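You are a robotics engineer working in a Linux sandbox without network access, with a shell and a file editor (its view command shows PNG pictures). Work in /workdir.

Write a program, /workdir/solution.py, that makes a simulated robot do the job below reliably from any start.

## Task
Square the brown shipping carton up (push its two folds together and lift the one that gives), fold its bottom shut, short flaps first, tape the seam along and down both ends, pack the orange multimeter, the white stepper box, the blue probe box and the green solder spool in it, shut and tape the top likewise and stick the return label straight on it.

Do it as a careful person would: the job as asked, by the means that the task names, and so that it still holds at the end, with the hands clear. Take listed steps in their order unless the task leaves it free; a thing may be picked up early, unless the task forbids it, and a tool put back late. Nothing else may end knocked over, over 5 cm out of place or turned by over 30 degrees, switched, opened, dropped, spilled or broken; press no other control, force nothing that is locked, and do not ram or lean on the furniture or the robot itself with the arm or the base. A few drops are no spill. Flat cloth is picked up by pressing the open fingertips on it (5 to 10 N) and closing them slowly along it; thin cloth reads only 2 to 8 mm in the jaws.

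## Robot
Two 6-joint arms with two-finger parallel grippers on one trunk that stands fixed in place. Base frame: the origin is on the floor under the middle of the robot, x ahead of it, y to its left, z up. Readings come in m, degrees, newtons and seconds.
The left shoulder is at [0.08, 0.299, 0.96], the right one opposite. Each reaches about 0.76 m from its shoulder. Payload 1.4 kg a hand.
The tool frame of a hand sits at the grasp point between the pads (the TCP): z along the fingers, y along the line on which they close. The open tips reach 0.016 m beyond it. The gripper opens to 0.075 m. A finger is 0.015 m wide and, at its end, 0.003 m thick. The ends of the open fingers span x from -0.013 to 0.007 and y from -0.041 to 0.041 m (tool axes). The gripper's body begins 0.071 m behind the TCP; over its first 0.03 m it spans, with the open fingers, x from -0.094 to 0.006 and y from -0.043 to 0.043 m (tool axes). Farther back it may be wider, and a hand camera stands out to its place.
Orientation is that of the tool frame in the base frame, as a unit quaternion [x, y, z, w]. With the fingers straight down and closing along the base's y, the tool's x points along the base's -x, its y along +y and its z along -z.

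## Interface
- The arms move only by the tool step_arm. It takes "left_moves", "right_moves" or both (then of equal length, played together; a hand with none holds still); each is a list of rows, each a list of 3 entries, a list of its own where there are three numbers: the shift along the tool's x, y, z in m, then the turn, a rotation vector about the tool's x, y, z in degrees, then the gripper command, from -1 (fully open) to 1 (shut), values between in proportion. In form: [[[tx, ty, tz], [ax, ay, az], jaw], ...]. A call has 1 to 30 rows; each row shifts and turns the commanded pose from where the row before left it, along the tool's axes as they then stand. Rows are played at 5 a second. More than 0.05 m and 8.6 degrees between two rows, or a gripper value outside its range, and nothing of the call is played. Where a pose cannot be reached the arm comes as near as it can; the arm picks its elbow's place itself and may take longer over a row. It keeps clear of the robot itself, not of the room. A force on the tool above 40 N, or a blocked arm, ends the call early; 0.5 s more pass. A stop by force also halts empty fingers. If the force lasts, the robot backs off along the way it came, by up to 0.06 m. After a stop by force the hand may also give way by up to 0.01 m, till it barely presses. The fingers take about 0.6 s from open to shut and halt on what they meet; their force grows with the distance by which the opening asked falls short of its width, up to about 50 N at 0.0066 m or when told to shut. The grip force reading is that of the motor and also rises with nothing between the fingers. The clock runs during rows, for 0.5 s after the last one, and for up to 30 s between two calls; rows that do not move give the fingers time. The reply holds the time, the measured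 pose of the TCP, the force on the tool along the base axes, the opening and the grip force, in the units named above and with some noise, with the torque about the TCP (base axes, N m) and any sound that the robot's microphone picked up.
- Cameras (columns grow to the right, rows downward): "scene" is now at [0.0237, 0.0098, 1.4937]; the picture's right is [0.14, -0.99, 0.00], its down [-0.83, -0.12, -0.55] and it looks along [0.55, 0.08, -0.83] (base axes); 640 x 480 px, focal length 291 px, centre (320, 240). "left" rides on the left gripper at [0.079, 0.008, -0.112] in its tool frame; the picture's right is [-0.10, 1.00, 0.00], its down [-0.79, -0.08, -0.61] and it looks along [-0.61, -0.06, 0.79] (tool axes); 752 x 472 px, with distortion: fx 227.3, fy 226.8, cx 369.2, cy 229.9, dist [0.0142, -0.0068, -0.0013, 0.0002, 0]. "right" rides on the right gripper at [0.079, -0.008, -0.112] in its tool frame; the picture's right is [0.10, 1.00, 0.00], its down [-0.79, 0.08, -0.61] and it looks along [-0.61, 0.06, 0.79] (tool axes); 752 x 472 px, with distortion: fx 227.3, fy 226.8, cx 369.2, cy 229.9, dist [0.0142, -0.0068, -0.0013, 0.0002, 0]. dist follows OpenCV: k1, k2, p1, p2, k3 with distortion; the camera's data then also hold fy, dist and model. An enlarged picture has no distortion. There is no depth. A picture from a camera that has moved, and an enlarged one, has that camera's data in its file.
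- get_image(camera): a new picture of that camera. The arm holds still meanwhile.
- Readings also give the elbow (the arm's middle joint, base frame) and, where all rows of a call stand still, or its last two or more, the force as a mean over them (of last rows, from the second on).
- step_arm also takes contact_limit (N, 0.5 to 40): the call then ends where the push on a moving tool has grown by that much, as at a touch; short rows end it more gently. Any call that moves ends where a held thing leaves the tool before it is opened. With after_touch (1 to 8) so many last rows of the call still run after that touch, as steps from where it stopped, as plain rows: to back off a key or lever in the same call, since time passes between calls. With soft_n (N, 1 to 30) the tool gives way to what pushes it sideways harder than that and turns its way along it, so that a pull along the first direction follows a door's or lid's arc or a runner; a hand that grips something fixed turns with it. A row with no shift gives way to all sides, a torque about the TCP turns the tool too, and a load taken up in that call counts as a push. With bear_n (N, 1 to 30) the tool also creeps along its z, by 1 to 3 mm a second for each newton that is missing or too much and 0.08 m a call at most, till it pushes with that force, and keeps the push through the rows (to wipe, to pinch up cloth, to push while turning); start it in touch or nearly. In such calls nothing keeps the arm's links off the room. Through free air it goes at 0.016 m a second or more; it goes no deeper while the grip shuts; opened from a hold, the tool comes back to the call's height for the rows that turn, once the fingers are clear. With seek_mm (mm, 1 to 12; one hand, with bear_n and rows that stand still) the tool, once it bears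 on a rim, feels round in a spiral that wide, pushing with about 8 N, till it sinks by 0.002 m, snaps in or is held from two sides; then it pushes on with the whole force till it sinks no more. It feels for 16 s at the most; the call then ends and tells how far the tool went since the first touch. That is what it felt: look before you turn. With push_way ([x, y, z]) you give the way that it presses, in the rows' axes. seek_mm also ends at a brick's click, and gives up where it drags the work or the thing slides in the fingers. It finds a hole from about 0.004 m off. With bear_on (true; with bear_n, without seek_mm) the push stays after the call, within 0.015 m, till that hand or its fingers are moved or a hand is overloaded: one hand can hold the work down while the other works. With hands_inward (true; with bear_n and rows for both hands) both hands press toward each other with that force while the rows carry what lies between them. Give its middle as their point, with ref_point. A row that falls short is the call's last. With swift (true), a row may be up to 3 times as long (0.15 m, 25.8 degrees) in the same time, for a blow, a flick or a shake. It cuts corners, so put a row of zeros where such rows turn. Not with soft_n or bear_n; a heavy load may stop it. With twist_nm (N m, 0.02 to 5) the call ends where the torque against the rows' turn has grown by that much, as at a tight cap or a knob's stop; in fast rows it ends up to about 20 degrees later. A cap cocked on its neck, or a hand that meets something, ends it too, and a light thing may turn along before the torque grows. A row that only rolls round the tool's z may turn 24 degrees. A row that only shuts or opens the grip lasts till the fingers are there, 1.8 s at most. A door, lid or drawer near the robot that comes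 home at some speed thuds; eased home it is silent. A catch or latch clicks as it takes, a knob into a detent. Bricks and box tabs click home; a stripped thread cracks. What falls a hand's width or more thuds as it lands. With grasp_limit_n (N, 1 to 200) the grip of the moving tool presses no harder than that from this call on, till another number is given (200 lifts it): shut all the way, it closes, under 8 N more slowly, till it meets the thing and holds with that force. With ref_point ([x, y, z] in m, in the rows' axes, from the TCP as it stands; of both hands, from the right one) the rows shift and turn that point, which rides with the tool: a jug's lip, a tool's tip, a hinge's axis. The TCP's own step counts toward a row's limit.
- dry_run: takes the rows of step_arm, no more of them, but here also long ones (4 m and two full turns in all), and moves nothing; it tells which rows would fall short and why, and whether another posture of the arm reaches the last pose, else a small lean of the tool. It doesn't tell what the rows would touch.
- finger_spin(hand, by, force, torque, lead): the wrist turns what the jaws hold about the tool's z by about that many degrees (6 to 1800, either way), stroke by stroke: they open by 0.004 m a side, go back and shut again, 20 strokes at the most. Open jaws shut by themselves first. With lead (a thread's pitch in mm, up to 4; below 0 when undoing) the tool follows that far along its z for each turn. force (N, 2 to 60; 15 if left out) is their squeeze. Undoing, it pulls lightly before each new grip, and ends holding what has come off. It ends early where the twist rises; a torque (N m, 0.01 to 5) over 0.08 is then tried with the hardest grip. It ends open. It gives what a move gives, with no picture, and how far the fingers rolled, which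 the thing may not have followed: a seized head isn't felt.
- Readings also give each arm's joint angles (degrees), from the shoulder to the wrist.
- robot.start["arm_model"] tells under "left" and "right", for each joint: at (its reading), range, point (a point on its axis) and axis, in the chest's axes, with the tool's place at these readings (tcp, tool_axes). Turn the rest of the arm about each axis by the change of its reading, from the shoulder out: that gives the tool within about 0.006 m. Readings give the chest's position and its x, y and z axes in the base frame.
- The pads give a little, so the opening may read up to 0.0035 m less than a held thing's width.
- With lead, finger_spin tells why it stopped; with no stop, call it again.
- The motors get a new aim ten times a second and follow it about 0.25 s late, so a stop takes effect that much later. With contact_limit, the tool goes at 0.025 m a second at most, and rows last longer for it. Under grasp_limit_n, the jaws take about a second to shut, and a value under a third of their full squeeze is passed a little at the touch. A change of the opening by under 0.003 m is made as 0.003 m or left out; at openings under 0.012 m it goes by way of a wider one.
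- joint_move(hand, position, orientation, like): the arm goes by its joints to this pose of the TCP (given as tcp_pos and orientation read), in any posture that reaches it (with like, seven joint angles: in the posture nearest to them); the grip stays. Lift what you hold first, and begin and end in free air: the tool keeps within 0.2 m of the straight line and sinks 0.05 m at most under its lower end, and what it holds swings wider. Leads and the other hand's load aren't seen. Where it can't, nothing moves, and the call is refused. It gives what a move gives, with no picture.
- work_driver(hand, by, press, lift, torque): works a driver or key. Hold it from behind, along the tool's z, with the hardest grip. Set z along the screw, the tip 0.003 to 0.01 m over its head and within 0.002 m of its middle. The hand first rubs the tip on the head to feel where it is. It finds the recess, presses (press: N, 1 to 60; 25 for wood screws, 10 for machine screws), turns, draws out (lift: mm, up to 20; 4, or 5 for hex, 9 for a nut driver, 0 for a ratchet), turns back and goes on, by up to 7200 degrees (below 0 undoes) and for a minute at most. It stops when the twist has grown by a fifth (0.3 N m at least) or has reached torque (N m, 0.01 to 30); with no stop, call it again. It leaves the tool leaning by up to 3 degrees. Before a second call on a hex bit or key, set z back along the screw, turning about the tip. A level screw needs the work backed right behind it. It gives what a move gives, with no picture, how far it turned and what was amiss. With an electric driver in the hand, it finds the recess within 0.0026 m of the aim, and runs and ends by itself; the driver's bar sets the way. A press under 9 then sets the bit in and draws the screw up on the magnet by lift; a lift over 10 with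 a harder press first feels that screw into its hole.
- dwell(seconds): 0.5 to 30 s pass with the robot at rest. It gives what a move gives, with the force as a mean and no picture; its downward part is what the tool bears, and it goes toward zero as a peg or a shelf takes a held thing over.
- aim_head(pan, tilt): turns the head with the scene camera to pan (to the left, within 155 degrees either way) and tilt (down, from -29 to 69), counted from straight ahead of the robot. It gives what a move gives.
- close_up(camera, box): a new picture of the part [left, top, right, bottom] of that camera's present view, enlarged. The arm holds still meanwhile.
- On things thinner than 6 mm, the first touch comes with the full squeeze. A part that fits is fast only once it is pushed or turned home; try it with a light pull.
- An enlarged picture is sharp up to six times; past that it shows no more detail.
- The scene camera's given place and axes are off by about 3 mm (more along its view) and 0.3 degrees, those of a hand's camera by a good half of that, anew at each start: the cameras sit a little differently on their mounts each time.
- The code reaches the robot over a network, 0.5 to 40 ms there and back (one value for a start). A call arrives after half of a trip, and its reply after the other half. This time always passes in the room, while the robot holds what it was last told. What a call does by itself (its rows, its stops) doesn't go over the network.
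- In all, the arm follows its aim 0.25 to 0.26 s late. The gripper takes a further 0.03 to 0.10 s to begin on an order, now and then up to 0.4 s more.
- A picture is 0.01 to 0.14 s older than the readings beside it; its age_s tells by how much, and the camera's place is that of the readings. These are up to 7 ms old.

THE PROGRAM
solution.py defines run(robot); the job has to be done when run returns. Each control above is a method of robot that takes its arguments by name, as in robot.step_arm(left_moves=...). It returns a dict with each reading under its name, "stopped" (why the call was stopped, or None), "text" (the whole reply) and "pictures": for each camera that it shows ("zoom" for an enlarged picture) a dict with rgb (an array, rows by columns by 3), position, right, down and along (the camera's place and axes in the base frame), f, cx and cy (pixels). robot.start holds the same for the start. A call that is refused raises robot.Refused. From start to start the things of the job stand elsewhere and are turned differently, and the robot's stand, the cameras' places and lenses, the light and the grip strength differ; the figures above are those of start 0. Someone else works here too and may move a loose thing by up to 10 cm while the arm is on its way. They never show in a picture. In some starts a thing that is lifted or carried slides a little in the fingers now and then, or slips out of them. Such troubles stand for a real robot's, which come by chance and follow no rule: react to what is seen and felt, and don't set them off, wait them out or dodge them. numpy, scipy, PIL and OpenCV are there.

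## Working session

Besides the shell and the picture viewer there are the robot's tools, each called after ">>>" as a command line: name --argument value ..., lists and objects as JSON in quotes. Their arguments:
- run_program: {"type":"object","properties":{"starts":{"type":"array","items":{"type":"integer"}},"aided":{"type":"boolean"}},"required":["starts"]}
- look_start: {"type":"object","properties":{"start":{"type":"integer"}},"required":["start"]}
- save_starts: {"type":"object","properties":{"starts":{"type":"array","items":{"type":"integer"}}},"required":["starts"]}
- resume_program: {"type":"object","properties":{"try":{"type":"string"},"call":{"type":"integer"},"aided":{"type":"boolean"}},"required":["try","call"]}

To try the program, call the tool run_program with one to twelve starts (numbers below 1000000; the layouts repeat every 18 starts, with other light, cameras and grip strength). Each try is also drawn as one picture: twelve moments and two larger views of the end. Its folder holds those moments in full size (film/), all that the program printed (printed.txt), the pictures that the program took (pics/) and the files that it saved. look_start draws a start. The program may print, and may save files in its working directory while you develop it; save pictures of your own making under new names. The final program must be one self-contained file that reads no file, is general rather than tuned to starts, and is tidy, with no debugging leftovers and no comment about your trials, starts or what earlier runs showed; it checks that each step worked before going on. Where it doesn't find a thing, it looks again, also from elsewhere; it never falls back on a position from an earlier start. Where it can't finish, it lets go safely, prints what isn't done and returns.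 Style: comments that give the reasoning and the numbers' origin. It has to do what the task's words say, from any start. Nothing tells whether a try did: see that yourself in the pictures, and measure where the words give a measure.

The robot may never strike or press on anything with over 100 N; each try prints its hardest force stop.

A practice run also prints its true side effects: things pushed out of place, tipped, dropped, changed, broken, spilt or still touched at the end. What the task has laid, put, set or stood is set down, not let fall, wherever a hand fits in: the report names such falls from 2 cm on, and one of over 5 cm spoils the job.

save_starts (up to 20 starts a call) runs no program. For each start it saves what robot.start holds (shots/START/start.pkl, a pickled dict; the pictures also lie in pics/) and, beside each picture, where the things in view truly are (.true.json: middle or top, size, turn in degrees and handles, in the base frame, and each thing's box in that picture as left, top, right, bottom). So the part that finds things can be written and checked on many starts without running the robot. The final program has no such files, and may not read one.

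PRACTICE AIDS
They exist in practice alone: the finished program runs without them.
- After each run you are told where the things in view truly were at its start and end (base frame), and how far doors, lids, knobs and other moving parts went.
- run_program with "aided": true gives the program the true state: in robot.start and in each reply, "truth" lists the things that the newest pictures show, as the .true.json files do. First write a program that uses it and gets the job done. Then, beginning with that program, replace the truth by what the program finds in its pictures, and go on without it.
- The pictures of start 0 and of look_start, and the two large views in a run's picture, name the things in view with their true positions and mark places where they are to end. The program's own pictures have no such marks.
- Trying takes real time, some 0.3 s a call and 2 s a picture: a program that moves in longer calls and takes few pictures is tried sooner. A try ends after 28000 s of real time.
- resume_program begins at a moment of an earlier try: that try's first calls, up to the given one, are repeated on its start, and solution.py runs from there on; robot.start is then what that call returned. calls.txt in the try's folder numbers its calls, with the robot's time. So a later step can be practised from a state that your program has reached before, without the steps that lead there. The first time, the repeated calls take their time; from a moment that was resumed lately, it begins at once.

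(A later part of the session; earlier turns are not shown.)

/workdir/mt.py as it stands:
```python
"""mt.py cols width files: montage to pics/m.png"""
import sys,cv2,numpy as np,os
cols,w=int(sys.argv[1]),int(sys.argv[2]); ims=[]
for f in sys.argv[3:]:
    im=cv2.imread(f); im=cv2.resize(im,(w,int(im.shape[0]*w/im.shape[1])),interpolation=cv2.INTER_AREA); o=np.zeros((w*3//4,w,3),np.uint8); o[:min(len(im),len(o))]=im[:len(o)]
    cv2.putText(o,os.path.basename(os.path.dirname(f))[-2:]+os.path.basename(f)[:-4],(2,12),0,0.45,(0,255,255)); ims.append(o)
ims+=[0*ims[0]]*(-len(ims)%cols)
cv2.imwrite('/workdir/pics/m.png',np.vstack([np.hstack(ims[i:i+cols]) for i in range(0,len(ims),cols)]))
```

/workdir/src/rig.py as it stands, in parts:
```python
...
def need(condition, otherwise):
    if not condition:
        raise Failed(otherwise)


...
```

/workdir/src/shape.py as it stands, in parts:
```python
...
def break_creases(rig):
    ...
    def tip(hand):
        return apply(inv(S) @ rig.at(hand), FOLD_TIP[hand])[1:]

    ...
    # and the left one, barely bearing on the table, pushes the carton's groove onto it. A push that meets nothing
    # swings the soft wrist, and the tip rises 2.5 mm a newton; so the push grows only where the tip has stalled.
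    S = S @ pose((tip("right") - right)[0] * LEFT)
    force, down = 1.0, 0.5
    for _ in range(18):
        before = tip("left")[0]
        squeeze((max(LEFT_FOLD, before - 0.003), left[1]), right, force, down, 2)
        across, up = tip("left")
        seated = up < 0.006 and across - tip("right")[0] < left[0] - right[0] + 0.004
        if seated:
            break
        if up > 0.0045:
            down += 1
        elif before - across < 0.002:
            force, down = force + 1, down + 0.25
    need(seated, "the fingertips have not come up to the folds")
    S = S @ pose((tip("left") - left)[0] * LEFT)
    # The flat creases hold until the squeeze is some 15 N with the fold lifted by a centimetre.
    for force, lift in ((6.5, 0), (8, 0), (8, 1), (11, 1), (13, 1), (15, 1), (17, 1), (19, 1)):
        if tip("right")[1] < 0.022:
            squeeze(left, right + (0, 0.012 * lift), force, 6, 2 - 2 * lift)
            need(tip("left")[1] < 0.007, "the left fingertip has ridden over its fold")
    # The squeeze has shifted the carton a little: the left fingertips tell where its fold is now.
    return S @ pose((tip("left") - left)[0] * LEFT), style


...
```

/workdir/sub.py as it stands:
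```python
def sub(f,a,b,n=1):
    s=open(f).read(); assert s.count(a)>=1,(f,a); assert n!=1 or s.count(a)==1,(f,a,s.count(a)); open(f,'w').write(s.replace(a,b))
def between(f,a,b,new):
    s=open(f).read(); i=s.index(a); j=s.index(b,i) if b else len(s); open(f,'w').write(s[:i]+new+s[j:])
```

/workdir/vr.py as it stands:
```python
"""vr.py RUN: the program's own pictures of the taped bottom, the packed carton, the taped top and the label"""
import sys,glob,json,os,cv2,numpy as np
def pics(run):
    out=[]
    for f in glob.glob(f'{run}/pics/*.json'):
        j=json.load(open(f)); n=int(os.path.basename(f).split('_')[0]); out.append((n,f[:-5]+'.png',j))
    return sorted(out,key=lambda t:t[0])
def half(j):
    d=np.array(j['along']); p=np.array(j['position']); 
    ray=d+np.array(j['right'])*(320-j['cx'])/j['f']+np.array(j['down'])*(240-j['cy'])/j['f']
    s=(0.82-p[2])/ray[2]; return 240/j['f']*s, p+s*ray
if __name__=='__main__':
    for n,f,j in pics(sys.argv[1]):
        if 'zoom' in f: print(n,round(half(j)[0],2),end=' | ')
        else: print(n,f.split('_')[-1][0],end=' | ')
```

>>> run_program --starts '[68,70,60,61,63,65]'

```text
start 68: the program ran to its end; ended at 310 s after 185 calls; force stops 0; side effects: none; picture: runs/171_start68/film.png
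truly, at the start (base frame, m): brown shipping carton middle [0.487, -0.029, 0.742], turned -80.0 degrees; orange multimeter middle [0.541, 0.323, 0.755], turned 102.0 degrees; brown shipping carton inside top [0.448, -0.036, 0.818], turned -80.0 degrees; white stepper box middle [0.422, 0.196, 0.759], turned 138.0 degrees; blue probe box middle [0.529, 0.183, 0.752], turned 104.0 degrees; green solder spool middle [0.523, -0.553, 0.754], turned -2.0 degrees; return label middle [0.657, 0.189, 0.815], turned -89.0 degrees; white sleeve middle [0.449, 0.514, 0.762], turned 90.0 degrees; white sleeve middle [0.449, 0.488, 0.762], turned 90.0 degrees; red thumb nut middle [0.408, 0.584, 0.746], turned -90.0 degrees; white sleeve middle [0.449, 0.462, 0.762], turned 90.0 degrees; white sleeve middle [0.449, 0.436, 0.762], turned 90.0 degrees; ball castor middle [0.494, 0.475, 0.765], turned -90.0 degrees; red thumb nut middle [0.459, 0.584, 0.746], turned -90.0 degrees; red thumb nut middle [0.408, 0.64, 0.746], turned -90.0 degrees; brown shipping carton front bottom flap middle [0.405, -0.044, 0.742], turned to 0.0 degrees (shut 90.0, open 0.0)
truly, at the end (base frame, m): brown shipping carton middle [0.51, -0.101, 0.742], turned -75.0 degrees; orange multimeter middle [0.541, 0.323, 0.755], turned 102.0 degrees; brown shipping carton inside top [0.471, -0.111, 0.818], turned -75.0 degrees; white stepper box middle [0.422, 0.196, 0.759], turned 138.0 degrees; blue probe box middle [0.529, 0.183, 0.752], turned 104.0 degrees; green solder spool middle [0.523, -0.553, 0.754], turned -2.0 degrees; return label middle [0.657, 0.189, 0.815], turned -89.0 degrees; red thumb nut middle [0.408, 0.584, 0.746], turned -90.0 degrees; red thumb nut middle [0.408, 0.64, 0.746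], turned -90.0 degrees; red thumb nut middle [0.459, 0.584, 0.746], turned -90.0 degrees; red thumb nut middle [0.459, 0.64, 0.746], turned -90.0 degrees; ball castor middle [0.494, 0.475, 0.765], turned -90.0 degrees; digit tube middle [0.507, -0.669, 0.778], turned -82.0 degrees; lithium cell middle [0.538, 0.475, 0.759], turned -90.0 degrees; digit tube middle [0.507, -0.715, 0.778], turned -104.0 degrees; green microcontroller board middle [0.532, 0.61, 0.746], turned -86.0 degrees
truly, parts that move: brown shipping carton front bottom flap turns from 90 (shut) to 0 (open) degrees: 0 at the start, 0 to 0.1 on the way, 0.1 at the end; brown shipping carton back bottom flap turns from 90 (shut) to 0 (open) degrees: 0 at the start, 0 to 0 on the way, 0 at the end; brown shipping carton left bottom flap turns from 90 (shut) to 0 (open) degrees: 0 at the start, 0 to 0 on the way, 0 at the end; brown shipping carton back wall turns from 90 (shut) to 0 (open) degrees: 178 at the start, 45 to 178 on the way, 96 at the end; brown shipping carton left wall turns from 90 (shut) to 0 (open) degrees: 2 at the start, 2 to 135 on the way, 84 at the end; brown shipping carton left top flap turns from 90 (shut) to 0 (open) degrees: 0 at the start, 0 to 0 on the way, 0 at the end; brown shipping carton front top flap turns from 90 (shut) to 0 (open) degrees: 0 at the start, 0 to 0.1 on the way, 0.1 at the end; brown shipping carton back top flap turns from 90 (shut) to 0 (open) degrees: 0 at the start, 0 to 0 on the way, 0 at the end

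start 70: the program ran to its end; ended at 313 s after 181 calls; force stops 0; side effects: none; picture: runs/171_start70/film.png
truly, at the start (base frame, m): brown shipping carton middle [0.426, 0.045, 0.742], turned -75.0 degrees; orange multimeter middle [0.426, 0.27, 0.755], turned -3.0 degrees; brown shipping carton inside top [0.388, 0.034, 0.818], turned -75.0 degrees; white stepper box middle [0.437, 0.407, 0.759], turned -50.0 degrees; blue probe box middle [0.519, 0.393, 0.752], turned 3.0 degrees; green solder spool middle [0.546, -0.408, 0.754], turned -83.0 degrees; return label middle [0.592, 0.302, 0.815], turned -90.0 degrees; brown shipping carton front bottom flap middle [0.346, 0.023, 0.742], turned to 0.0 degrees (shut 90.0, open 0.0); brown shipping carton left bottom flap middle [0.34, 0.058, 0.748], turned to 0.0 degrees (shut 90.0, open 0.0); brown shipping carton back bottom flap middle [0.385, -0.122, 0.751], turned to 0.0 degrees (shut 90.0, open 0.0); brown shipping carton left wall middle [0.417, 0.079, 0.748], turned to 2.0 degrees (shut 90.0, open 0.0); white sleeve middle [0.399, 0.536, 0.762], turned 90.0 degrees; brown shipping carton back wall middle [0.466, -0.1, 0.751], turned to 178.0 degrees (shut 90.0, open 0.0); white sleeve middle [0.399, 0.562, 0.762], turned 90.0 degrees; white sleeve middle [0.399, 0.588, 0.762], turned 90.0 degrees; white sleeve middle [0.399, 0.614, 0.762], turned 90.0 degrees
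truly, at the end (base frame, m): brown shipping carton middle [0.499, -0.061, 0.742], turned -87.0 degrees; orange multimeter middle [0.426, 0.27, 0.755], turned -3.0 degrees; brown shipping carton inside top [0.46, -0.063, 0.818], turned -87.0 degrees; white stepper box middle [0.437, 0.407, 0.759], turned -50.0 degrees; blue probe box middle [0.519, 0.393, 0.752], turned 3.0 degrees; green solder spool middle [0.546, -0.408, 0.754], turned -83.0 degrees; return label middle [0.592, 0.302, 0.815], turned -90.0 degrees; white sleeve middle [0.399, 0.562, 0.762], turned 90.0 degrees; white sleeve middle [0.399, 0.536, 0.762], turned 90.0 degrees; white sleeve middle [0.399, 0.588, 0.762], turned 90.0 degrees; white sleeve middle [0.399, 0.614, 0.762], turned 90.0 degrees; ball castor middle [0.444, 0.575, 0.765], turned -90.0 degrees; red thumb nut middle [0.358, 0.684, 0.746], turned -90.0 degrees; digit tube middle [0.457, -0.569, 0.778], turned -82.0 degrees; digit tube middle [0.457, -0.615, 0.778], turned -104.0 degrees; digit tube middle [0.457, -0.661, 0.778], turned -65.0 degrees
truly, parts that move: brown shipping carton front bottom flap turns from 90 (shut) to 0 (open) degrees: 0 at the start, 0 to 1.3 on the way, 1.3 at the end; brown shipping carton left bottom flap turns from 90 (shut) to 0 (open) degrees: 0 at the start, 0 to 0 on the way, 0 at the end; brown shipping carton back bottom flap turns from 90 (shut) to 0 (open) degrees: 0 at the start, 0 to 0 on the way, 0 at the end; brown shipping carton left wall turns from 90 (shut) to 0 (open) degrees: 2 at the start, 2 to 135 on the way, 85.4 at the end; brown shipping carton back wall turns from 90 (shut) to 0 (open) degrees: 178 at the start, 45 to 178 on the way, 94.6 at the end; brown shipping carton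 left top flap turns from 90 (shut) to 0 (open) degrees: 0 at the start, 0 to 0 on the way, 0 at the end; brown shipping carton front top flap turns from 90 (shut) to 0 (open) degrees: 0 at the start, 0 to 0.1 on the way, 0.1 at the end; brown shipping carton back top flap turns from 90 (shut) to 0 (open) degrees: 0 at the start, 0 to 0 on the way, 0 at the end

start 60: the program ran to its end; ended at 314 s after 180 calls; force stops 0; side effects: none; picture: runs/171_start60/film.png
truly, at the start (base frame, m): brown shipping carton middle [0.487, 0.075, 0.742], turned -90.0 degrees; orange multimeter middle [0.468, 0.266, 0.755], turned 180.0 degrees; brown shipping carton inside top [0.447, 0.075, 0.818], turned -90.0 degrees; white stepper box middle [0.345, 0.412, 0.759], turned -2.0 degrees; blue probe box middle [0.33, 0.307, 0.752], turned -10.0 degrees; green solder spool middle [0.534, -0.452, 0.754], turned 135.0 degrees; return label middle [0.597, 0.31, 0.815], turned -90.0 degrees; brown shipping carton left bottom flap middle [0.407, 0.11, 0.748], turned to 0.0 degrees (shut 90.0, open 0.0); brown shipping carton front bottom flap middle [0.403, 0.075, 0.742], turned to 0.0 degrees (shut 90.0, open 0.0); brown shipping carton left wall middle [0.487, 0.11, 0.748], turned to 2.0 degrees (shut 90.0, open 0.0); digit tube middle [0.457, -0.569, 0.778], turned -82.0 degrees; brown shipping carton left top flap middle [0.567, 0.11, 0.748], turned to 0.0 degrees (shut 90.0, open 0.0); digit tube middle [0.457, -0.615, 0.778], turned -104.0 degrees; digit tube middle [0.509, -0.569, 0.778], turned -95.0 degrees; blue tape gun middle [0.511, -0.311, 0.769], turned 10.0 degrees; label feeder middle [0.623, 0.31, 0.777], turned -90.0 degrees
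truly, at the end (base frame, m): brown shipping carton middle [0.495, -0.065, 0.742], turned -80.0 degrees; orange multimeter middle [0.468, 0.266, 0.755], turned 180.0 degrees; brown shipping carton inside top [0.456, -0.072, 0.818], turned -80.0 degrees; white stepper box middle [0.345, 0.412, 0.759], turned -2.0 degrees; blue probe box middle [0.33, 0.307, 0.752], turned -10.0 degrees; green solder spool middle [0.534, -0.452, 0.754], turned 135.0 degrees; return label middle [0.597, 0.31, 0.815], turned -90.0 degrees; white sleeve middle [0.399, 0.562, 0.762], turned 90.0 degrees; white sleeve middle [0.399, 0.588, 0.762], turned 90.0 degrees; white sleeve middle [0.399, 0.536, 0.762], turned 90.0 degrees; white sleeve middle [0.399, 0.614, 0.762], turned 90.0 degrees; digit tube middle [0.457, -0.569, 0.778], turned -82.0 degrees; red thumb nut middle [0.358, 0.684, 0.746], turned -90.0 degrees; ball castor middle [0.444, 0.575, 0.765], turned -90.0 degrees; digit tube middle [0.457, -0.615, 0.778], turned -104.0 degrees; digit tube middle [0.457, -0.661, 0.778], turned -65.0 degrees
truly, parts that move: brown shipping carton left bottom flap turns from 90 (shut) to 0 (open) degrees: 0 at the start, 0 to 4.2 on the way, 1.3 at the end; brown shipping carton front bottom flap turns from 90 (shut) to 0 (open) degrees: 0 at the start, 0 to 1.3 on the way, 1.3 at the end; brown shipping carton left wall turns from 90 (shut) to 0 (open) degrees: 2 at the start, 2 to 135 on the way, 85.5 at the end; brown shipping carton left top flap turns from 90 (shut) to 0 (open) degrees: 0 at the start, 0 to 0 on the way, 0 at the end; brown shipping carton front top flap turns from 90 (shut) to 0 (open) degrees: 0 at the start, 0 to 0.2 on the way, 0.2 at the end; brown shipping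 carton back wall turns from 90 (shut) to 0 (open) degrees: 178 at the start, 45 to 178 on the way, 94.5 at the end; brown shipping carton back bottom flap turns from 90 (shut) to 0 (open) degrees: 0 at the start, 0 to 0 on the way, 0 at the end; brown shipping carton right bottom flap turns from 90 (shut) to 0 (open) degrees: -0 at the start, -0 to -0 on the way, -0 at the end

start 61: the program ran to its end; ended at 302 s after 175 calls; force stops 0; side effects: none; picture: runs/171_start61/film.png
truly, at the start (base frame, m): brown shipping carton middle [0.437, 0.075, 0.742], turned -90.0 degrees; orange multimeter middle [0.376, 0.244, 0.755], turned 78.0 degrees; brown shipping carton inside top [0.397, 0.075, 0.818], turned -90.0 degrees; white stepper box middle [0.372, 0.457, 0.759], turned 54.0 degrees; blue probe box middle [0.339, 0.369, 0.752], turned 60.0 degrees; green solder spool middle [0.449, -0.453, 0.754], turned -12.0 degrees; return label middle [0.547, 0.31, 0.815], turned -90.0 degrees; brown shipping carton back bottom flap middle [0.353, -0.075, 0.751], turned to 0.0 degrees (shut 90.0, open 0.0); brown shipping carton front bottom flap middle [0.353, 0.075, 0.742], turned to 0.0 degrees (shut 90.0, open 0.0); brown shipping carton back wall middle [0.437, -0.075, 0.751], turned to 178.0 degrees (shut 90.0, open 0.0); brown shipping carton left bottom flap middle [0.357, 0.11, 0.748], turned to 0.0 degrees (shut 90.0, open 0.0); brown shipping carton left wall middle [0.437, 0.11, 0.748], turned to 2.0 degrees (shut 90.0, open 0.0); brown shipping carton back top flap middle [0.521, -0.075, 0.751], turned to 0.0 degrees (shut 90.0, open 0.0); white sleeve middle [0.349, 0.536, 0.762], turned 90.0 degrees; label feeder middle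 [0.573, 0.31, 0.777], turned -90.0 degrees; brown shipping carton front top flap middle [0.521, 0.075, 0.742], turned to 0.0 degrees (shut 90.0, open 0.0)
truly, at the end (base frame, m): brown shipping carton middle [0.437, -0.066, 0.742], turned -84.0 degrees; orange multimeter middle [0.376, 0.244, 0.755], turned 78.0 degrees; white stepper box middle [0.372, 0.457, 0.759], turned 54.0 degrees; blue probe box middle [0.339, 0.369, 0.752], turned 60.0 degrees; green solder spool middle [0.449, -0.453, 0.754], turned -12.0 degrees; return label middle [0.547, 0.31, 0.815], turned -90.0 degrees; white sleeve middle [0.349, 0.562, 0.762], turned 90.0 degrees; white sleeve middle [0.349, 0.536, 0.762], turned 90.0 degrees; white sleeve middle [0.349, 0.588, 0.762], turned 90.0 degrees; white sleeve middle [0.349, 0.614, 0.762], turned 90.0 degrees; digit tube middle [0.407, -0.569, 0.778], turned -82.0 degrees; digit tube middle [0.407, -0.615, 0.778], turned -104.0 degrees; ball castor middle [0.394, 0.575, 0.765], turned -90.0 degrees; digit tube middle [0.407, -0.661, 0.778], turned -65.0 degrees; red thumb nut middle [0.308, 0.684, 0.746], turned -90.0 degrees; digit tube middle [0.459, -0.569, 0.778], turned -95.0 degrees
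truly, parts that move: brown shipping carton back bottom flap turns from 90 (shut) to 0 (open) degrees: 0 at the start, 0 to 0 on the way, 0 at the end; brown shipping carton front bottom flap turns from 90 (shut) to 0 (open) degrees: 0 at the start, 0 to 1.3 on the way, 1.3 at the end; brown shipping carton back wall turns from 90 (shut) to 0 (open) degrees: 178 at the start, 45 to 178 on the way, 94.7 at the end; brown shipping carton left bottom flap turns from 90 (shut) to 0 (open) degrees: 0 at the start, 0 to 0 on the way, 0 at the end; brown shipping carton left wall turns from 90 (shut) to 0 (open) degrees: 2 at the start, 2 to 135 on the way, 85.3 at the end; brown shipping carton back top flap turns from 90 (shut) to 0 (open) degrees: 0 at the start, 0 to 0 on the way, 0 at the end; brown shipping carton front top flap turns from 90 (shut) to 0 (open) degrees: 0 at the start, 0 to 0.1 on the way, 0 at the end; brown shipping carton left top flap turns from 90 (shut) to 0 (open) degrees: 0 at the start, 0 to 0 on the way, 0 at the end

start 63: the program ran to its end; ended at 299 s after 180 calls; force stops 0; side effects: none; picture: runs/171_start63/film.png
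truly, at the start (base frame, m): brown shipping carton middle [0.466, 0.131, 0.742], turned -87.0 degrees; orange multimeter middle [0.481, 0.316, 0.755], turned -129.0 degrees; brown shipping carton inside top [0.426, 0.129, 0.818], turned -87.0 degrees; white stepper box middle [0.38, 0.458, 0.759], turned 117.0 degrees; blue probe box middle [0.481, 0.451, 0.752], turned -137.0 degrees; green solder spool middle [0.48, -0.396, 0.754], turned -18.0 degrees; return label middle [0.604, 0.394, 0.815], turned -100.0 degrees; brown shipping carton back bottom flap middle [0.389, -0.023, 0.751], turned to 0.0 degrees (shut 90.0, open 0.0); white sleeve middle [0.399, 0.612, 0.762], turned 90.0 degrees; white sleeve middle [0.399, 0.638, 0.762], turned 90.0 degrees; white sleeve middle [0.399, 0.586, 0.762], turned 90.0 degrees; white sleeve middle [0.399, 0.664, 0.762], turned 90.0 degrees; red thumb nut middle [0.358, 0.734, 0.746], turned -90.0 degrees; brown shipping carton back wall middle [0.473, -0.019, 0.751], turned to 178.0 degrees (shut 90.0, open 0.0); brown shipping carton front bottom flap middle [0.382, 0.127, 0.742], turned to 0.0 degrees (shut 90.0, open 0.0); ball castor middle [0.444, 0.625, 0.765], turned -90.0 degrees
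truly, at the end (base frame, m): brown shipping carton middle [0.498, -0.035, 0.742], turned -89.0 degrees; orange multimeter middle [0.481, 0.316, 0.755], turned -129.0 degrees; white stepper box middle [0.38, 0.458, 0.759], turned 117.0 degrees; blue probe box middle [0.481, 0.451, 0.752], turned -137.0 degrees; green solder spool middle [0.48, -0.396, 0.754], turned -18.0 degrees; return label middle [0.604, 0.394, 0.815], turned -100.0 degrees; white sleeve middle [0.399, 0.586, 0.762], turned 90.0 degrees; white sleeve middle [0.399, 0.612, 0.762], turned 90.0 degrees; white sleeve middle [0.399, 0.638, 0.762], turned 90.0 degrees; white sleeve middle [0.399, 0.664, 0.762], turned 90.0 degrees; digit tube middle [0.457, -0.565, 0.778], turned -104.0 degrees; digit tube middle [0.457, -0.519, 0.778], turned -82.0 degrees; digit tube middle [0.457, -0.611, 0.778], turned -65.0 degrees; ball castor middle [0.444, 0.625, 0.765], turned -90.0 degrees; red thumb nut middle [0.358, 0.734, 0.746], turned -90.0 degrees; digit tube middle [0.509, -0.565, 0.778], turned -78.0 degrees
truly, parts that move: brown shipping carton back bottom flap turns from 90 (shut) to 0 (open) degrees: 0 at the start, 0 to 0 on the way, 0 at the end; brown shipping carton back wall turns from 90 (shut) to 0 (open) degrees: 178 at the start, 45 to 178 on the way, 95.8 at the end; brown shipping carton front bottom flap turns from 90 (shut) to 0 (open) degrees: 0 at the start, 0 to 0.1 on the way, 0.1 at the end; brown shipping carton left bottom flap turns from 90 (shut) to 0 (open) degrees: 0 at the start, 0 to 0 on the way, 0 at the end; brown shipping carton left wall turns from 90 (shut) to 0 (open) degrees: 2 at the start, 2 to 135 on the way, 84.2 at the end; brown shipping carton back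 top flap turns from 90 (shut) to 0 (open) degrees: 0 at the start, 0 to 0 on the way, 0 at the end; brown shipping carton left top flap turns from 90 (shut) to 0 (open) degrees: 0 at the start, 0 to 0 on the way, 0 at the end; brown shipping carton front top flap turns from 90 (shut) to 0 (open) degrees: 0 at the start, 0 to 0.2 on the way, 0.2 at the end

start 65: the program ran to its end; ended at 309 s after 183 calls; force stops 0; side effects: none; picture: runs/171_start65/film.png
truly, at the start (base frame, m): brown shipping carton middle [0.391, 0.03, 0.742], turned -87.0 degrees; orange multimeter middle [0.405, 0.261, 0.755], turned 5.0 degrees; brown shipping carton inside top [0.351, 0.027, 0.818], turned -87.0 degrees; white stepper box middle [0.314, 0.353, 0.759], turned 26.0 degrees; blue probe box middle [0.488, 0.386, 0.752], turned -7.0 degrees; green solder spool middle [0.527, -0.418, 0.754], turned -54.0 degrees; return label middle [0.568, 0.333, 0.815], turned -92.0 degrees; brown shipping carton back bottom flap middle [0.316, -0.125, 0.751], turned to 0.0 degrees (shut 90.0, open 0.0); brown shipping carton front bottom flap middle [0.307, 0.025, 0.742], turned to 0.0 degrees (shut 90.0, open 0.0); brown shipping carton left bottom flap middle [0.309, 0.06, 0.748], turned to 0.0 degrees (shut 90.0, open 0.0); brown shipping carton back wall middle [0.4, -0.12, 0.751], turned to 178.0 degrees (shut 90.0, open 0.0); brown shipping carton left wall middle [0.389, 0.065, 0.748], turned to 2.0 degrees (shut 90.0, open 0.0); white sleeve middle [0.349, 0.536, 0.762], turned 90.0 degrees; white sleeve middle [0.349, 0.562, 0.762], turned 90.0 degrees; white sleeve middle [0.349, 0.588, 0.762], turned 90.0 degrees; white sleeve middle [0.349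, 0.614, 0.762], turned 90.0 degrees
truly, at the end (base frame, m): brown shipping carton middle [0.462, -0.048, 0.742], turned -94.0 degrees; orange multimeter middle [0.405, 0.261, 0.755], turned 5.0 degrees; white stepper box middle [0.314, 0.353, 0.759], turned 26.0 degrees; blue probe box middle [0.488, 0.386, 0.752], turned -7.0 degrees; green solder spool middle [0.527, -0.418, 0.754], turned -54.0 degrees; return label middle [0.568, 0.333, 0.815], turned -92.0 degrees; white sleeve middle [0.349, 0.562, 0.762], turned 90.0 degrees; white sleeve middle [0.349, 0.536, 0.762], turned 90.0 degrees; white sleeve middle [0.349, 0.588, 0.762], turned 90.0 degrees; digit tube middle [0.407, -0.569, 0.778], turned -82.0 degrees; white sleeve middle [0.349, 0.614, 0.762], turned 90.0 degrees; digit tube middle [0.407, -0.615, 0.778], turned -104.0 degrees; ball castor middle [0.394, 0.575, 0.765], turned -90.0 degrees; digit tube middle [0.407, -0.661, 0.778], turned -65.0 degrees; red thumb nut middle [0.308, 0.684, 0.746], turned -90.0 degrees; digit tube middle [0.459, -0.569, 0.778], turned -95.0 degrees
truly, parts that move: brown shipping carton back bottom flap turns from 90 (shut) to 0 (open) degrees: 0 at the start, 0 to 0 on the way, 0 at the end; brown shipping carton front bottom flap turns from 90 (shut) to 0 (open) degrees: 0 at the start, 0 to 0.1 on the way, 0.1 at the end; brown shipping carton left bottom flap turns from 90 (shut) to 0 (open) degrees: 0 at the start, 0 to 0 on the way, 0 at the end; brown shipping carton back wall turns from 90 (shut) to 0 (open) degrees: 178 at the start, 45 to 178 on the way, 95.7 at the end; brown shipping carton left wall turns from 90 (shut) to 0 (open) degrees: 2 at the start, 2 to 135 on the way, 84.3 at the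 end; brown shipping carton back top flap turns from 90 (shut) to 0 (open) degrees: 0 at the start, 0 to 0 on the way, 0 at the end; brown shipping carton front top flap turns from 90 (shut) to 0 (open) degrees: 0 at the start, 0 to 0.1 on the way, 0.1 at the end; brown shipping carton left top flap turns from 90 (shut) to 0 (open) degrees: 0 at the start, 0 to 0 on the way, 0 at the end
```

```bash
cd /workdir; for d in runs/171_*; do echo == $d; cut -c1-330 $d/log.txt | grep -E "SQ|STOP|could|FAILED" ; done
```

```text
== runs/171_start60
  SQ 0v0:109/2,384/8 1v0:104/1,379/8 1v0:100/1,374/8 1v0:94/2,369/8 1v0:94/1,368/8 2v1:93/0,368/8 3v1:93/1,367/8 4v1:92/0,367/8 6v6:92/-0,365/9 8v6:92/0,364/9 8v6:92/0,363/19 11v6:91/0,361/20 13v6:90/1,360/20 15v6:89/1,358/20 17v6:89/1,357/21 19v6:88/1,356/21
== runs/171_start61
  SQ 0v0:111/2,387/11 1v0:111/2,387/11 2v1:110/2,385/11 3v1:100/2,375/11 3v1:94/2,369/11 3v1:93/2,368/11 4v1:93/2,368/11 5v2:92/2,367/11 6v6:93/2,365/11 8v6:93/2,364/11 8v6:93/2,364/21 11v6:92/2,362/21 13v6:91/2,361/22 15v6:91/2,360/22 17v6:90/3,358/22
== runs/171_start63
  SQ 0v0:112/2,388/10 1v0:111/2,388/10 2v1:107/2,383/10 2v1:106/2,382/10 3v1:105/2,382/10 4v1:93/2,369/10 4v1:91/2,367/10 5v2:91/2,367/10 6v2:91/2,366/10 6v6:92/1,366/10 8v6:92/2,366/10 8v6:92/2,364/16 11v6:91/2,362/17 13v6:90/2,361/18 15v6:90/2,360/18 17v6:89/2,358/18 19v6:88/3,357/19
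== runs/171_start65
  SQ 0v0:110/4,386/9 1v0:103/5,380/9 1v2:99/3,376/9 1v2:99/4,376/9 2v2:99/4,374/9 3v2:99/4,374/9 4v2:98/4,373/9 5v2:95/4,367/10 5v2:95/4,367/10 6v6:96/3,366/10 8v6:95/3,365/9 8v6:95/3,364/18 11v6:94/4,362/19 13v6:93/4,361/19 15v6:93/4,360/20 17v6:92/4,358/20 19v6:92/4,357/20
== runs/171_start68
  SQ 0v0:111/0,386/7 1v0:111/0,386/8 2v1:112/1,387/7 3v1:111/1,386/8 4v1:105/3,379/8 4v1:98/3,368/8 4v1:95/3,365/8 6v6:94/2,362/8 8v6:93/2,361/8 8v6:93/2,360/11 11v6:92/3,358/14 13v6:92/3,356/15 14v6:91/4,355/15 16v6:91/4,354/15 18v6:91/4,353/16
== runs/171_start70
  SQ 0v0:110/3,385/8 1v0:107/4,383/8 1v0:107/4,382/8 2v1:100/4,375/8 2v1:95/4,370/8 2v1:94/4,370/8 3v1:94/4,369/8 4v1:94/4,368/8 5v2:93/4,367/8 6v2:92/4,366/8 6v6:94/3,366/8 8v6:93/3,365/8 8v6:93/3,365/14 11v6:92/4,362/14 13v6:91/4,361/14 15v6:90/4,359/14 17v6:90/4,358/14 19v6:89/4,356/15
```

```bash
cd /workdir && python3 - <<'E'
from sub import *
f='src/shape.py'
sub(f,'seated = up < 0.006 and','seated = up < 0.007 and')
sub(f,'        if up > 0.0045:\n','        if up > 0.0045 and down < 1 + force:\n')
sub(f,'need(tip("left")[1] < 0.007, "the left','need(tip("left")[1] < 0.008, "the left')
E
cat runs/169_start70/printed.txt; python3 vr.py runs/169_start70 | tr '|' '\n' | awk '{printf "%s:%s ", $1,$2}' | cut -c1-2500; grep -n "STEPS\|def run" -A3 src/main.py | head -5; cat src/main.py
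```

```text
could not square the carton up: the carton has not opened
could not stand the carton on its bottom: the carton has not stood up
could not stand the carton on its bottom: the left hand has missed its flap
the label is 0.8 degrees off the seam
done
0:l 0:s 0:r 4:s 5:0.27 6:0.28 7:0.28 10:l 13:l 17:l 20:l 24:l 27:l 31:l 34:l 37:l 41:l 45:r 49:r 52:r 56:r 59:r 63:r 66:r 70:r 73:r 76:r 79:s 80:0.25 81:0.25 82:0.25 88:0.25 89:0.25 90:0.25 91:0.25 93:0.25 94:0.25 95:0.25 97:0.25 98:0.25 99:0.25 100:0.25 101:0.25 102:0.25 104:0.25 105:0.25 106:0.25 107:0.25 108:0.25 109:0.25 110:0.25 111:0.25 112:0.25 113:0.25 138:0.25 139:0.25 140:0.17 145:0.23 161:0.17 165:0.23 187:0.18 198:0.25 199:0.25 200:0.17 204:0.24 219:0.17 223:0.24 246:0.18 248:0.19 263:0.19 264:0.25 265:0.25 266:0.19 270:0.26 286:0.2 287:0.25 288:0.25 295:0.24 300:r 307:r 321:0.25 322:0.25 323:0.2 325:0.28 338:0.2 340:0.28 353:0.2 355:0.28 361:0.2 362:0.2 364:0.28 383:0.2 384:0.25 385:0.25 386:0.2 389:0.28 400:0.2 402:0.28 414:0.28 420:0.14 431:0.2 432:0.25 433:0.25 434:0.2 435:0.24 436:0.24 439:r 445:r 451:0.28 459:0.14 464:r 513:0.2 514:0.25 515:0.25 516:0.2 520:0.28 535:0.2 538:0.28 555:0.19 556:0.25 557:0.25 558:0.19 561:0.26 573:0.18 574:0.29 575:0.19 576:0.25 577:0.25 578:0.19 579:0.3 580:0.19 583:0.26 593:0.25 594:0.25 595:0.19 596:0.25 597:0.25 598:0.16 599:0.18 601:0.25 618:0.18 625:0.18 631:l 637:l 641:0.25 659:0.25 660:0.25 661:0.16 662:0.18 668:l 674:l 687:l 690:l 694:0.25 711:0.25 712:0.25 713:0.16 714:0.18 718:l 721:l 734:l 737:l 742:0.25 759:0.25 760:0.25 761:0.16 762:0.18 765:0.25 777:0.18 785:0.18 790:r 796:r 800:0.25 816:0.25 817:0.25 818:0.18 822:0.25 833:0.18 840:0.18 841:0.29 842:0.18 843:0.18 844:0.29 845:0.18 847:0.25 856:0.18 857:0.29 858:0.18 860:0.25 873:0.18 874:0.29 875:0.18 877:0.25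 886:0.18 887:0.18 889:0.25 907:0.18 908:0.25 909:0.25 910:0.18 913:0.25 922:0.18 924:0.25 939:0.25 942:0.18 944:0.25 949:0.12 961:0.18 962:0.25 963:0.25 964:0.18 965:0.24 966:0.24 970:r 976:r 982:0.25 989:0.12 993:r 1041:0.18 1042:0.25 1043:0.25 1044:0.18 1045:0.18 1051:0.18 1058:0.18 1060:0.25 1064:0.23 1081:0.25 1082:0.25 1083:0.18 1084:0.15 1154:0.18 1155:0.15 1156:0.25 1157:0.25 1161:0.24 1164:r 1170:r 1181:0.24 : 
116:def run(robot):
117-    rig, steps = Rig(robot), [("calibrate the arms", get_bearings), ("find the things", find_all), *job()]
118-    try:
119-        while steps:
from label import *

# ---- The job ---------------------------------------------------------------------------------------------------------


def touch_table(rig):
    """The cameras leave the heights a few millimetres off: each hand feels for the table near the carton."""
    heights = {}
    for hand in HANDS:
        def finger(x, y, z):
            return tool((x, y, TABLE + z), (0.2, 0, -1))

        places = [(x, SIDE[hand] * y) for x, y in product(np.arange(0.3, 0.6, 0.025), np.arange(0, 0.45, 0.025))
                  if on_table(rig, x, SIDE[hand] * y, 0.02)]
        ways = [(30 * np.hypot(x - 0.45, y), hand, [finger(x, y, 0)], (x, y)) for x, y in places]
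        place = best_way(rig, ways, skip=("table",), enough=(12, 0.02))
        need(place, "the %s hand finds no bare table" % hand)
        travel(rig, hand, finger(*place, 0.05), SHUT)
        rig.reach({hand: finger(*place, 0.012)})
        rig.move({hand: [finger(*place, -0.008)] * 2}, speed=0.003, push={hand: -3 * UP})
        heights[hand] = apply(rig.at(hand), TIP)[2] - TABLE
        rig.move({hand: finger(*place, 0.05)}, push={hand: NO_PUSH})
        park(rig, hand)
    mean = np.mean(list(heights.values()))
    rig.shift_frame(-mean * UP)
    for hand, height in heights.items():
        rig.arm[hand].base = rig.arm[hand].base + (mean - height) * UP


def get_bearings(rig):
    """Aim the head so that it sees the whole table, and calibrate the arms against it."""
    for hand in HANDS:
        rig.swing(hand, parked(hand))
    rig.reply, rig.head_mount = rig.robot.aim_head(pan=0, tilt=52), np.eye(4)
    rig.overview = rig.look("scene")
    tiles = [look_at(rig, point, 0.29) for point in ((0.62, 0.36, 0.78), (0.62, 0.05, 0.8), (0.62, -0.3, 0.78))]
    need(calibrate(rig, tiles, survey(rig)) < 1, "the cameras and the arms do not agree")


def find_all(rig):
    """The table, the leaflet behind it (to keep clear of), and the things of the job."""
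    rig.overview = rig.look("scene")
    survey_table(rig)
    leaflet = find_anywhere(rig, "leaflet", Leaflet(0, 0, 0), lambda x, y: on_table(rig, x, y, 0.25), 15)
    # Its drawings have the carton's colour.
    rig.drawings = grown((tint(rig, rig.overview, "card", None) > 0) & painted(rig.overview, [(leaflet.blocks()[0], 1)]), 1)
    find_anywhere(rig, "carton", Carton(0, 0, 0, FLAT, lying=True), lambda x, y: on_table(rig, x, y, 0.03), 45)
    for name in ("gun", "feeder", *ITEMS):
        find(rig, name)
    # The carton is worked on as near as lets it stand wholly on the table, and a little to the right for the gun's sake.
    rig.place = np.clip(rig.table_edge + 0.125, 0.445, 0.47), -0.03


def clear_hands(rig):
    """After a mishap: let go of the carton, set down what is carried, and take both hands away."""
    for hand in HANDS:
        arm = rig.arm[hand]
        if arm.held in ("gun", *ITEMS) and rig.width(hand) < 0.01:
            arm.empty()
        if not np.allclose(rig.goal(hand), parked(hand), atol=0.01):
            rig.press({hand: NO_PUSH}, may_stop=True)
            if arm.jaw == SHUT and not arm.held and rig.width(hand) > 0.001:
                rig.open(hand, min(MAX_OPENING, rig.width(hand) + 0.02))
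            draw_back(rig, hand, 0.06 * UP - 0.04 * rig.goal(hand)[:3, 2], speed=0.012, may_stop=True)
    for hand in sorted(HANDS, key=lambda hand: bool(rig.arm[hand].held)):
        if rig.arm[hand].held == "gun":
            put_gun(rig, gun_rest(rig))
        elif rig.arm[hand].held in ITEMS:
            lay_ready(rig, hand, *rig.carried)
        park(rig, hand)


def give_up(rig):
    """Whatever could not be put away is lowered where it is, until it rests, and let go."""
    for hand in HANDS:
        if rig.arm[hand].held in ("gun", *ITEMS):
            with suppress(Failed, rig.robot.Refused):
                while rig.miss(hand)[2] < 0.012 and rig.goal(hand)[2, 3] > TABLE:
                    rig.move({hand: [shifted(rig.goal(hand), -0.01 * UP)] * 2})
                rig.open(hand, MAX_OPENING)
                rig.move({hand: backed(rig.goal(hand), 0.08)})


def shut_top_short_flaps(rig):
    if rig.world["carton"].left < 45:
        turn_open_carton(rig, work_place(rig, -0.015, 0.03, 0.0))
    shut_short_flaps(rig)


def job():
    """The steps in the task's order. The bottom is worked on while it is uppermost."""
    def shutting(end):
        return [("crease the %s's long flaps" % end, shut_long_flaps), ("tape the " + end, tape_seam)]

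    return [("feel for the table", touch_table), ("square the carton up", square_up), ("stand the carton up, bottom on top", stand_up),
            ("lay the tape gun ready", lay_gun_ready), ("fold the bottom's short flaps", shut_short_flaps), *shutting("bottom"),
            ("tip the carton over", tip_over), ("stand the carton on its bottom", stand_up),
            *[("pack the " + name, partial(pack, name=name)) for name in ITEMS],
            ("fold the top's short flaps", shut_top_short_flaps), *shutting("top"),
            ("lay the label on", lay_label), ("press the label down", press_label), ("put the tape gun back", put_gun_back)]


def attempt(rig, name, step, tries=4):
    """Every step starts from what it sees, so after a mishap it can simply be begun again."""
    for left in reversed(range(tries)):
        try:
            look_round(rig)
            return step(rig)
        except Failed as mishap:
            print("could not %s: %s" % (name, mishap))
            clear_hands(rig)
            if not left:
                raise


def run(robot):
    rig, steps = Rig(robot), [("calibrate the arms", get_bearings), ("find the things", find_all), *job()]
    try:
        while steps:
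            attempt(rig, *steps[0])
            del steps[0]
        print("done")
    except (Failed, robot.Refused) as reason:
        give_up(rig)
        print("stopped because %s; not done: %s" % (reason, "; ".join(name for name, _ in steps)))
```

```bash
cd /workdir && python3 vv.py runs/169_start65 runs/169_start66 runs/169_start67 runs/169_start69 runs/169_start70
```

```text
(no output)
```

View /workdir/pics/m.png

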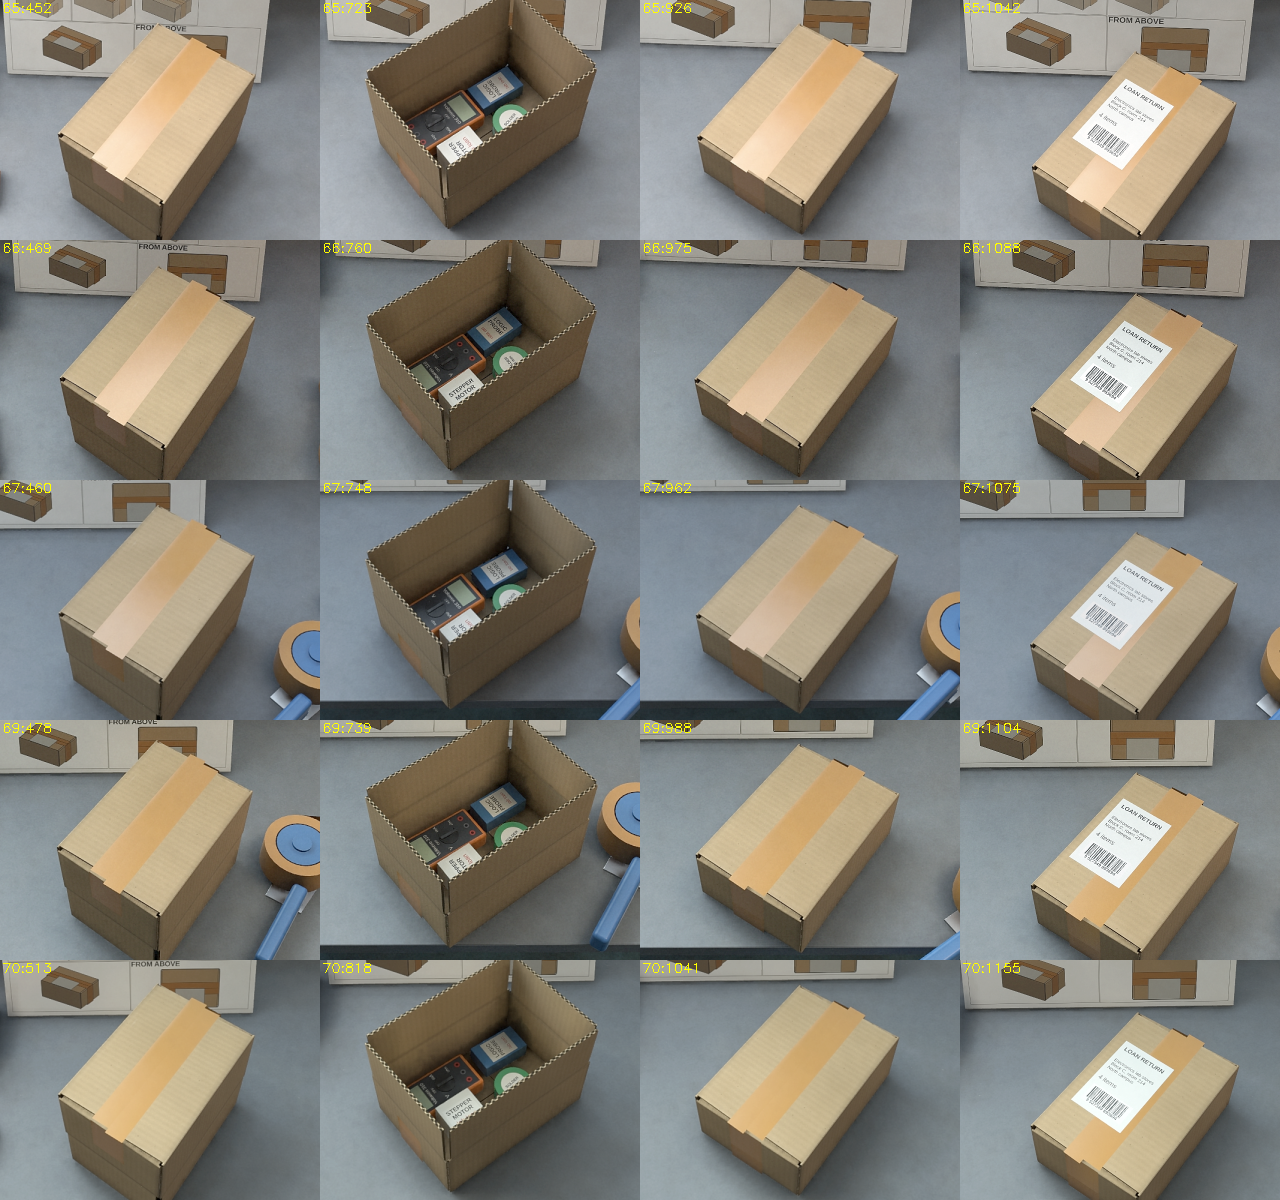

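```bash
cd /workdir && P=runs/169_start70/pics; python3 mt.py 3 560 $P/558_zoom.png $P/561_zoom.png $P/573_zoom.png $P/574_zoom.png $P/575_zoom.png $P/579_zoom.png $P/580_zoom.png $P/583_zoom.png $P/595_zoom.png $P/598_zoom.png $P/599_zoom.png $P/601_zoom.png; sed -n 1,400p src/sight.py | grep -n "def see_carton" -A75
```

```text
(no output)
```

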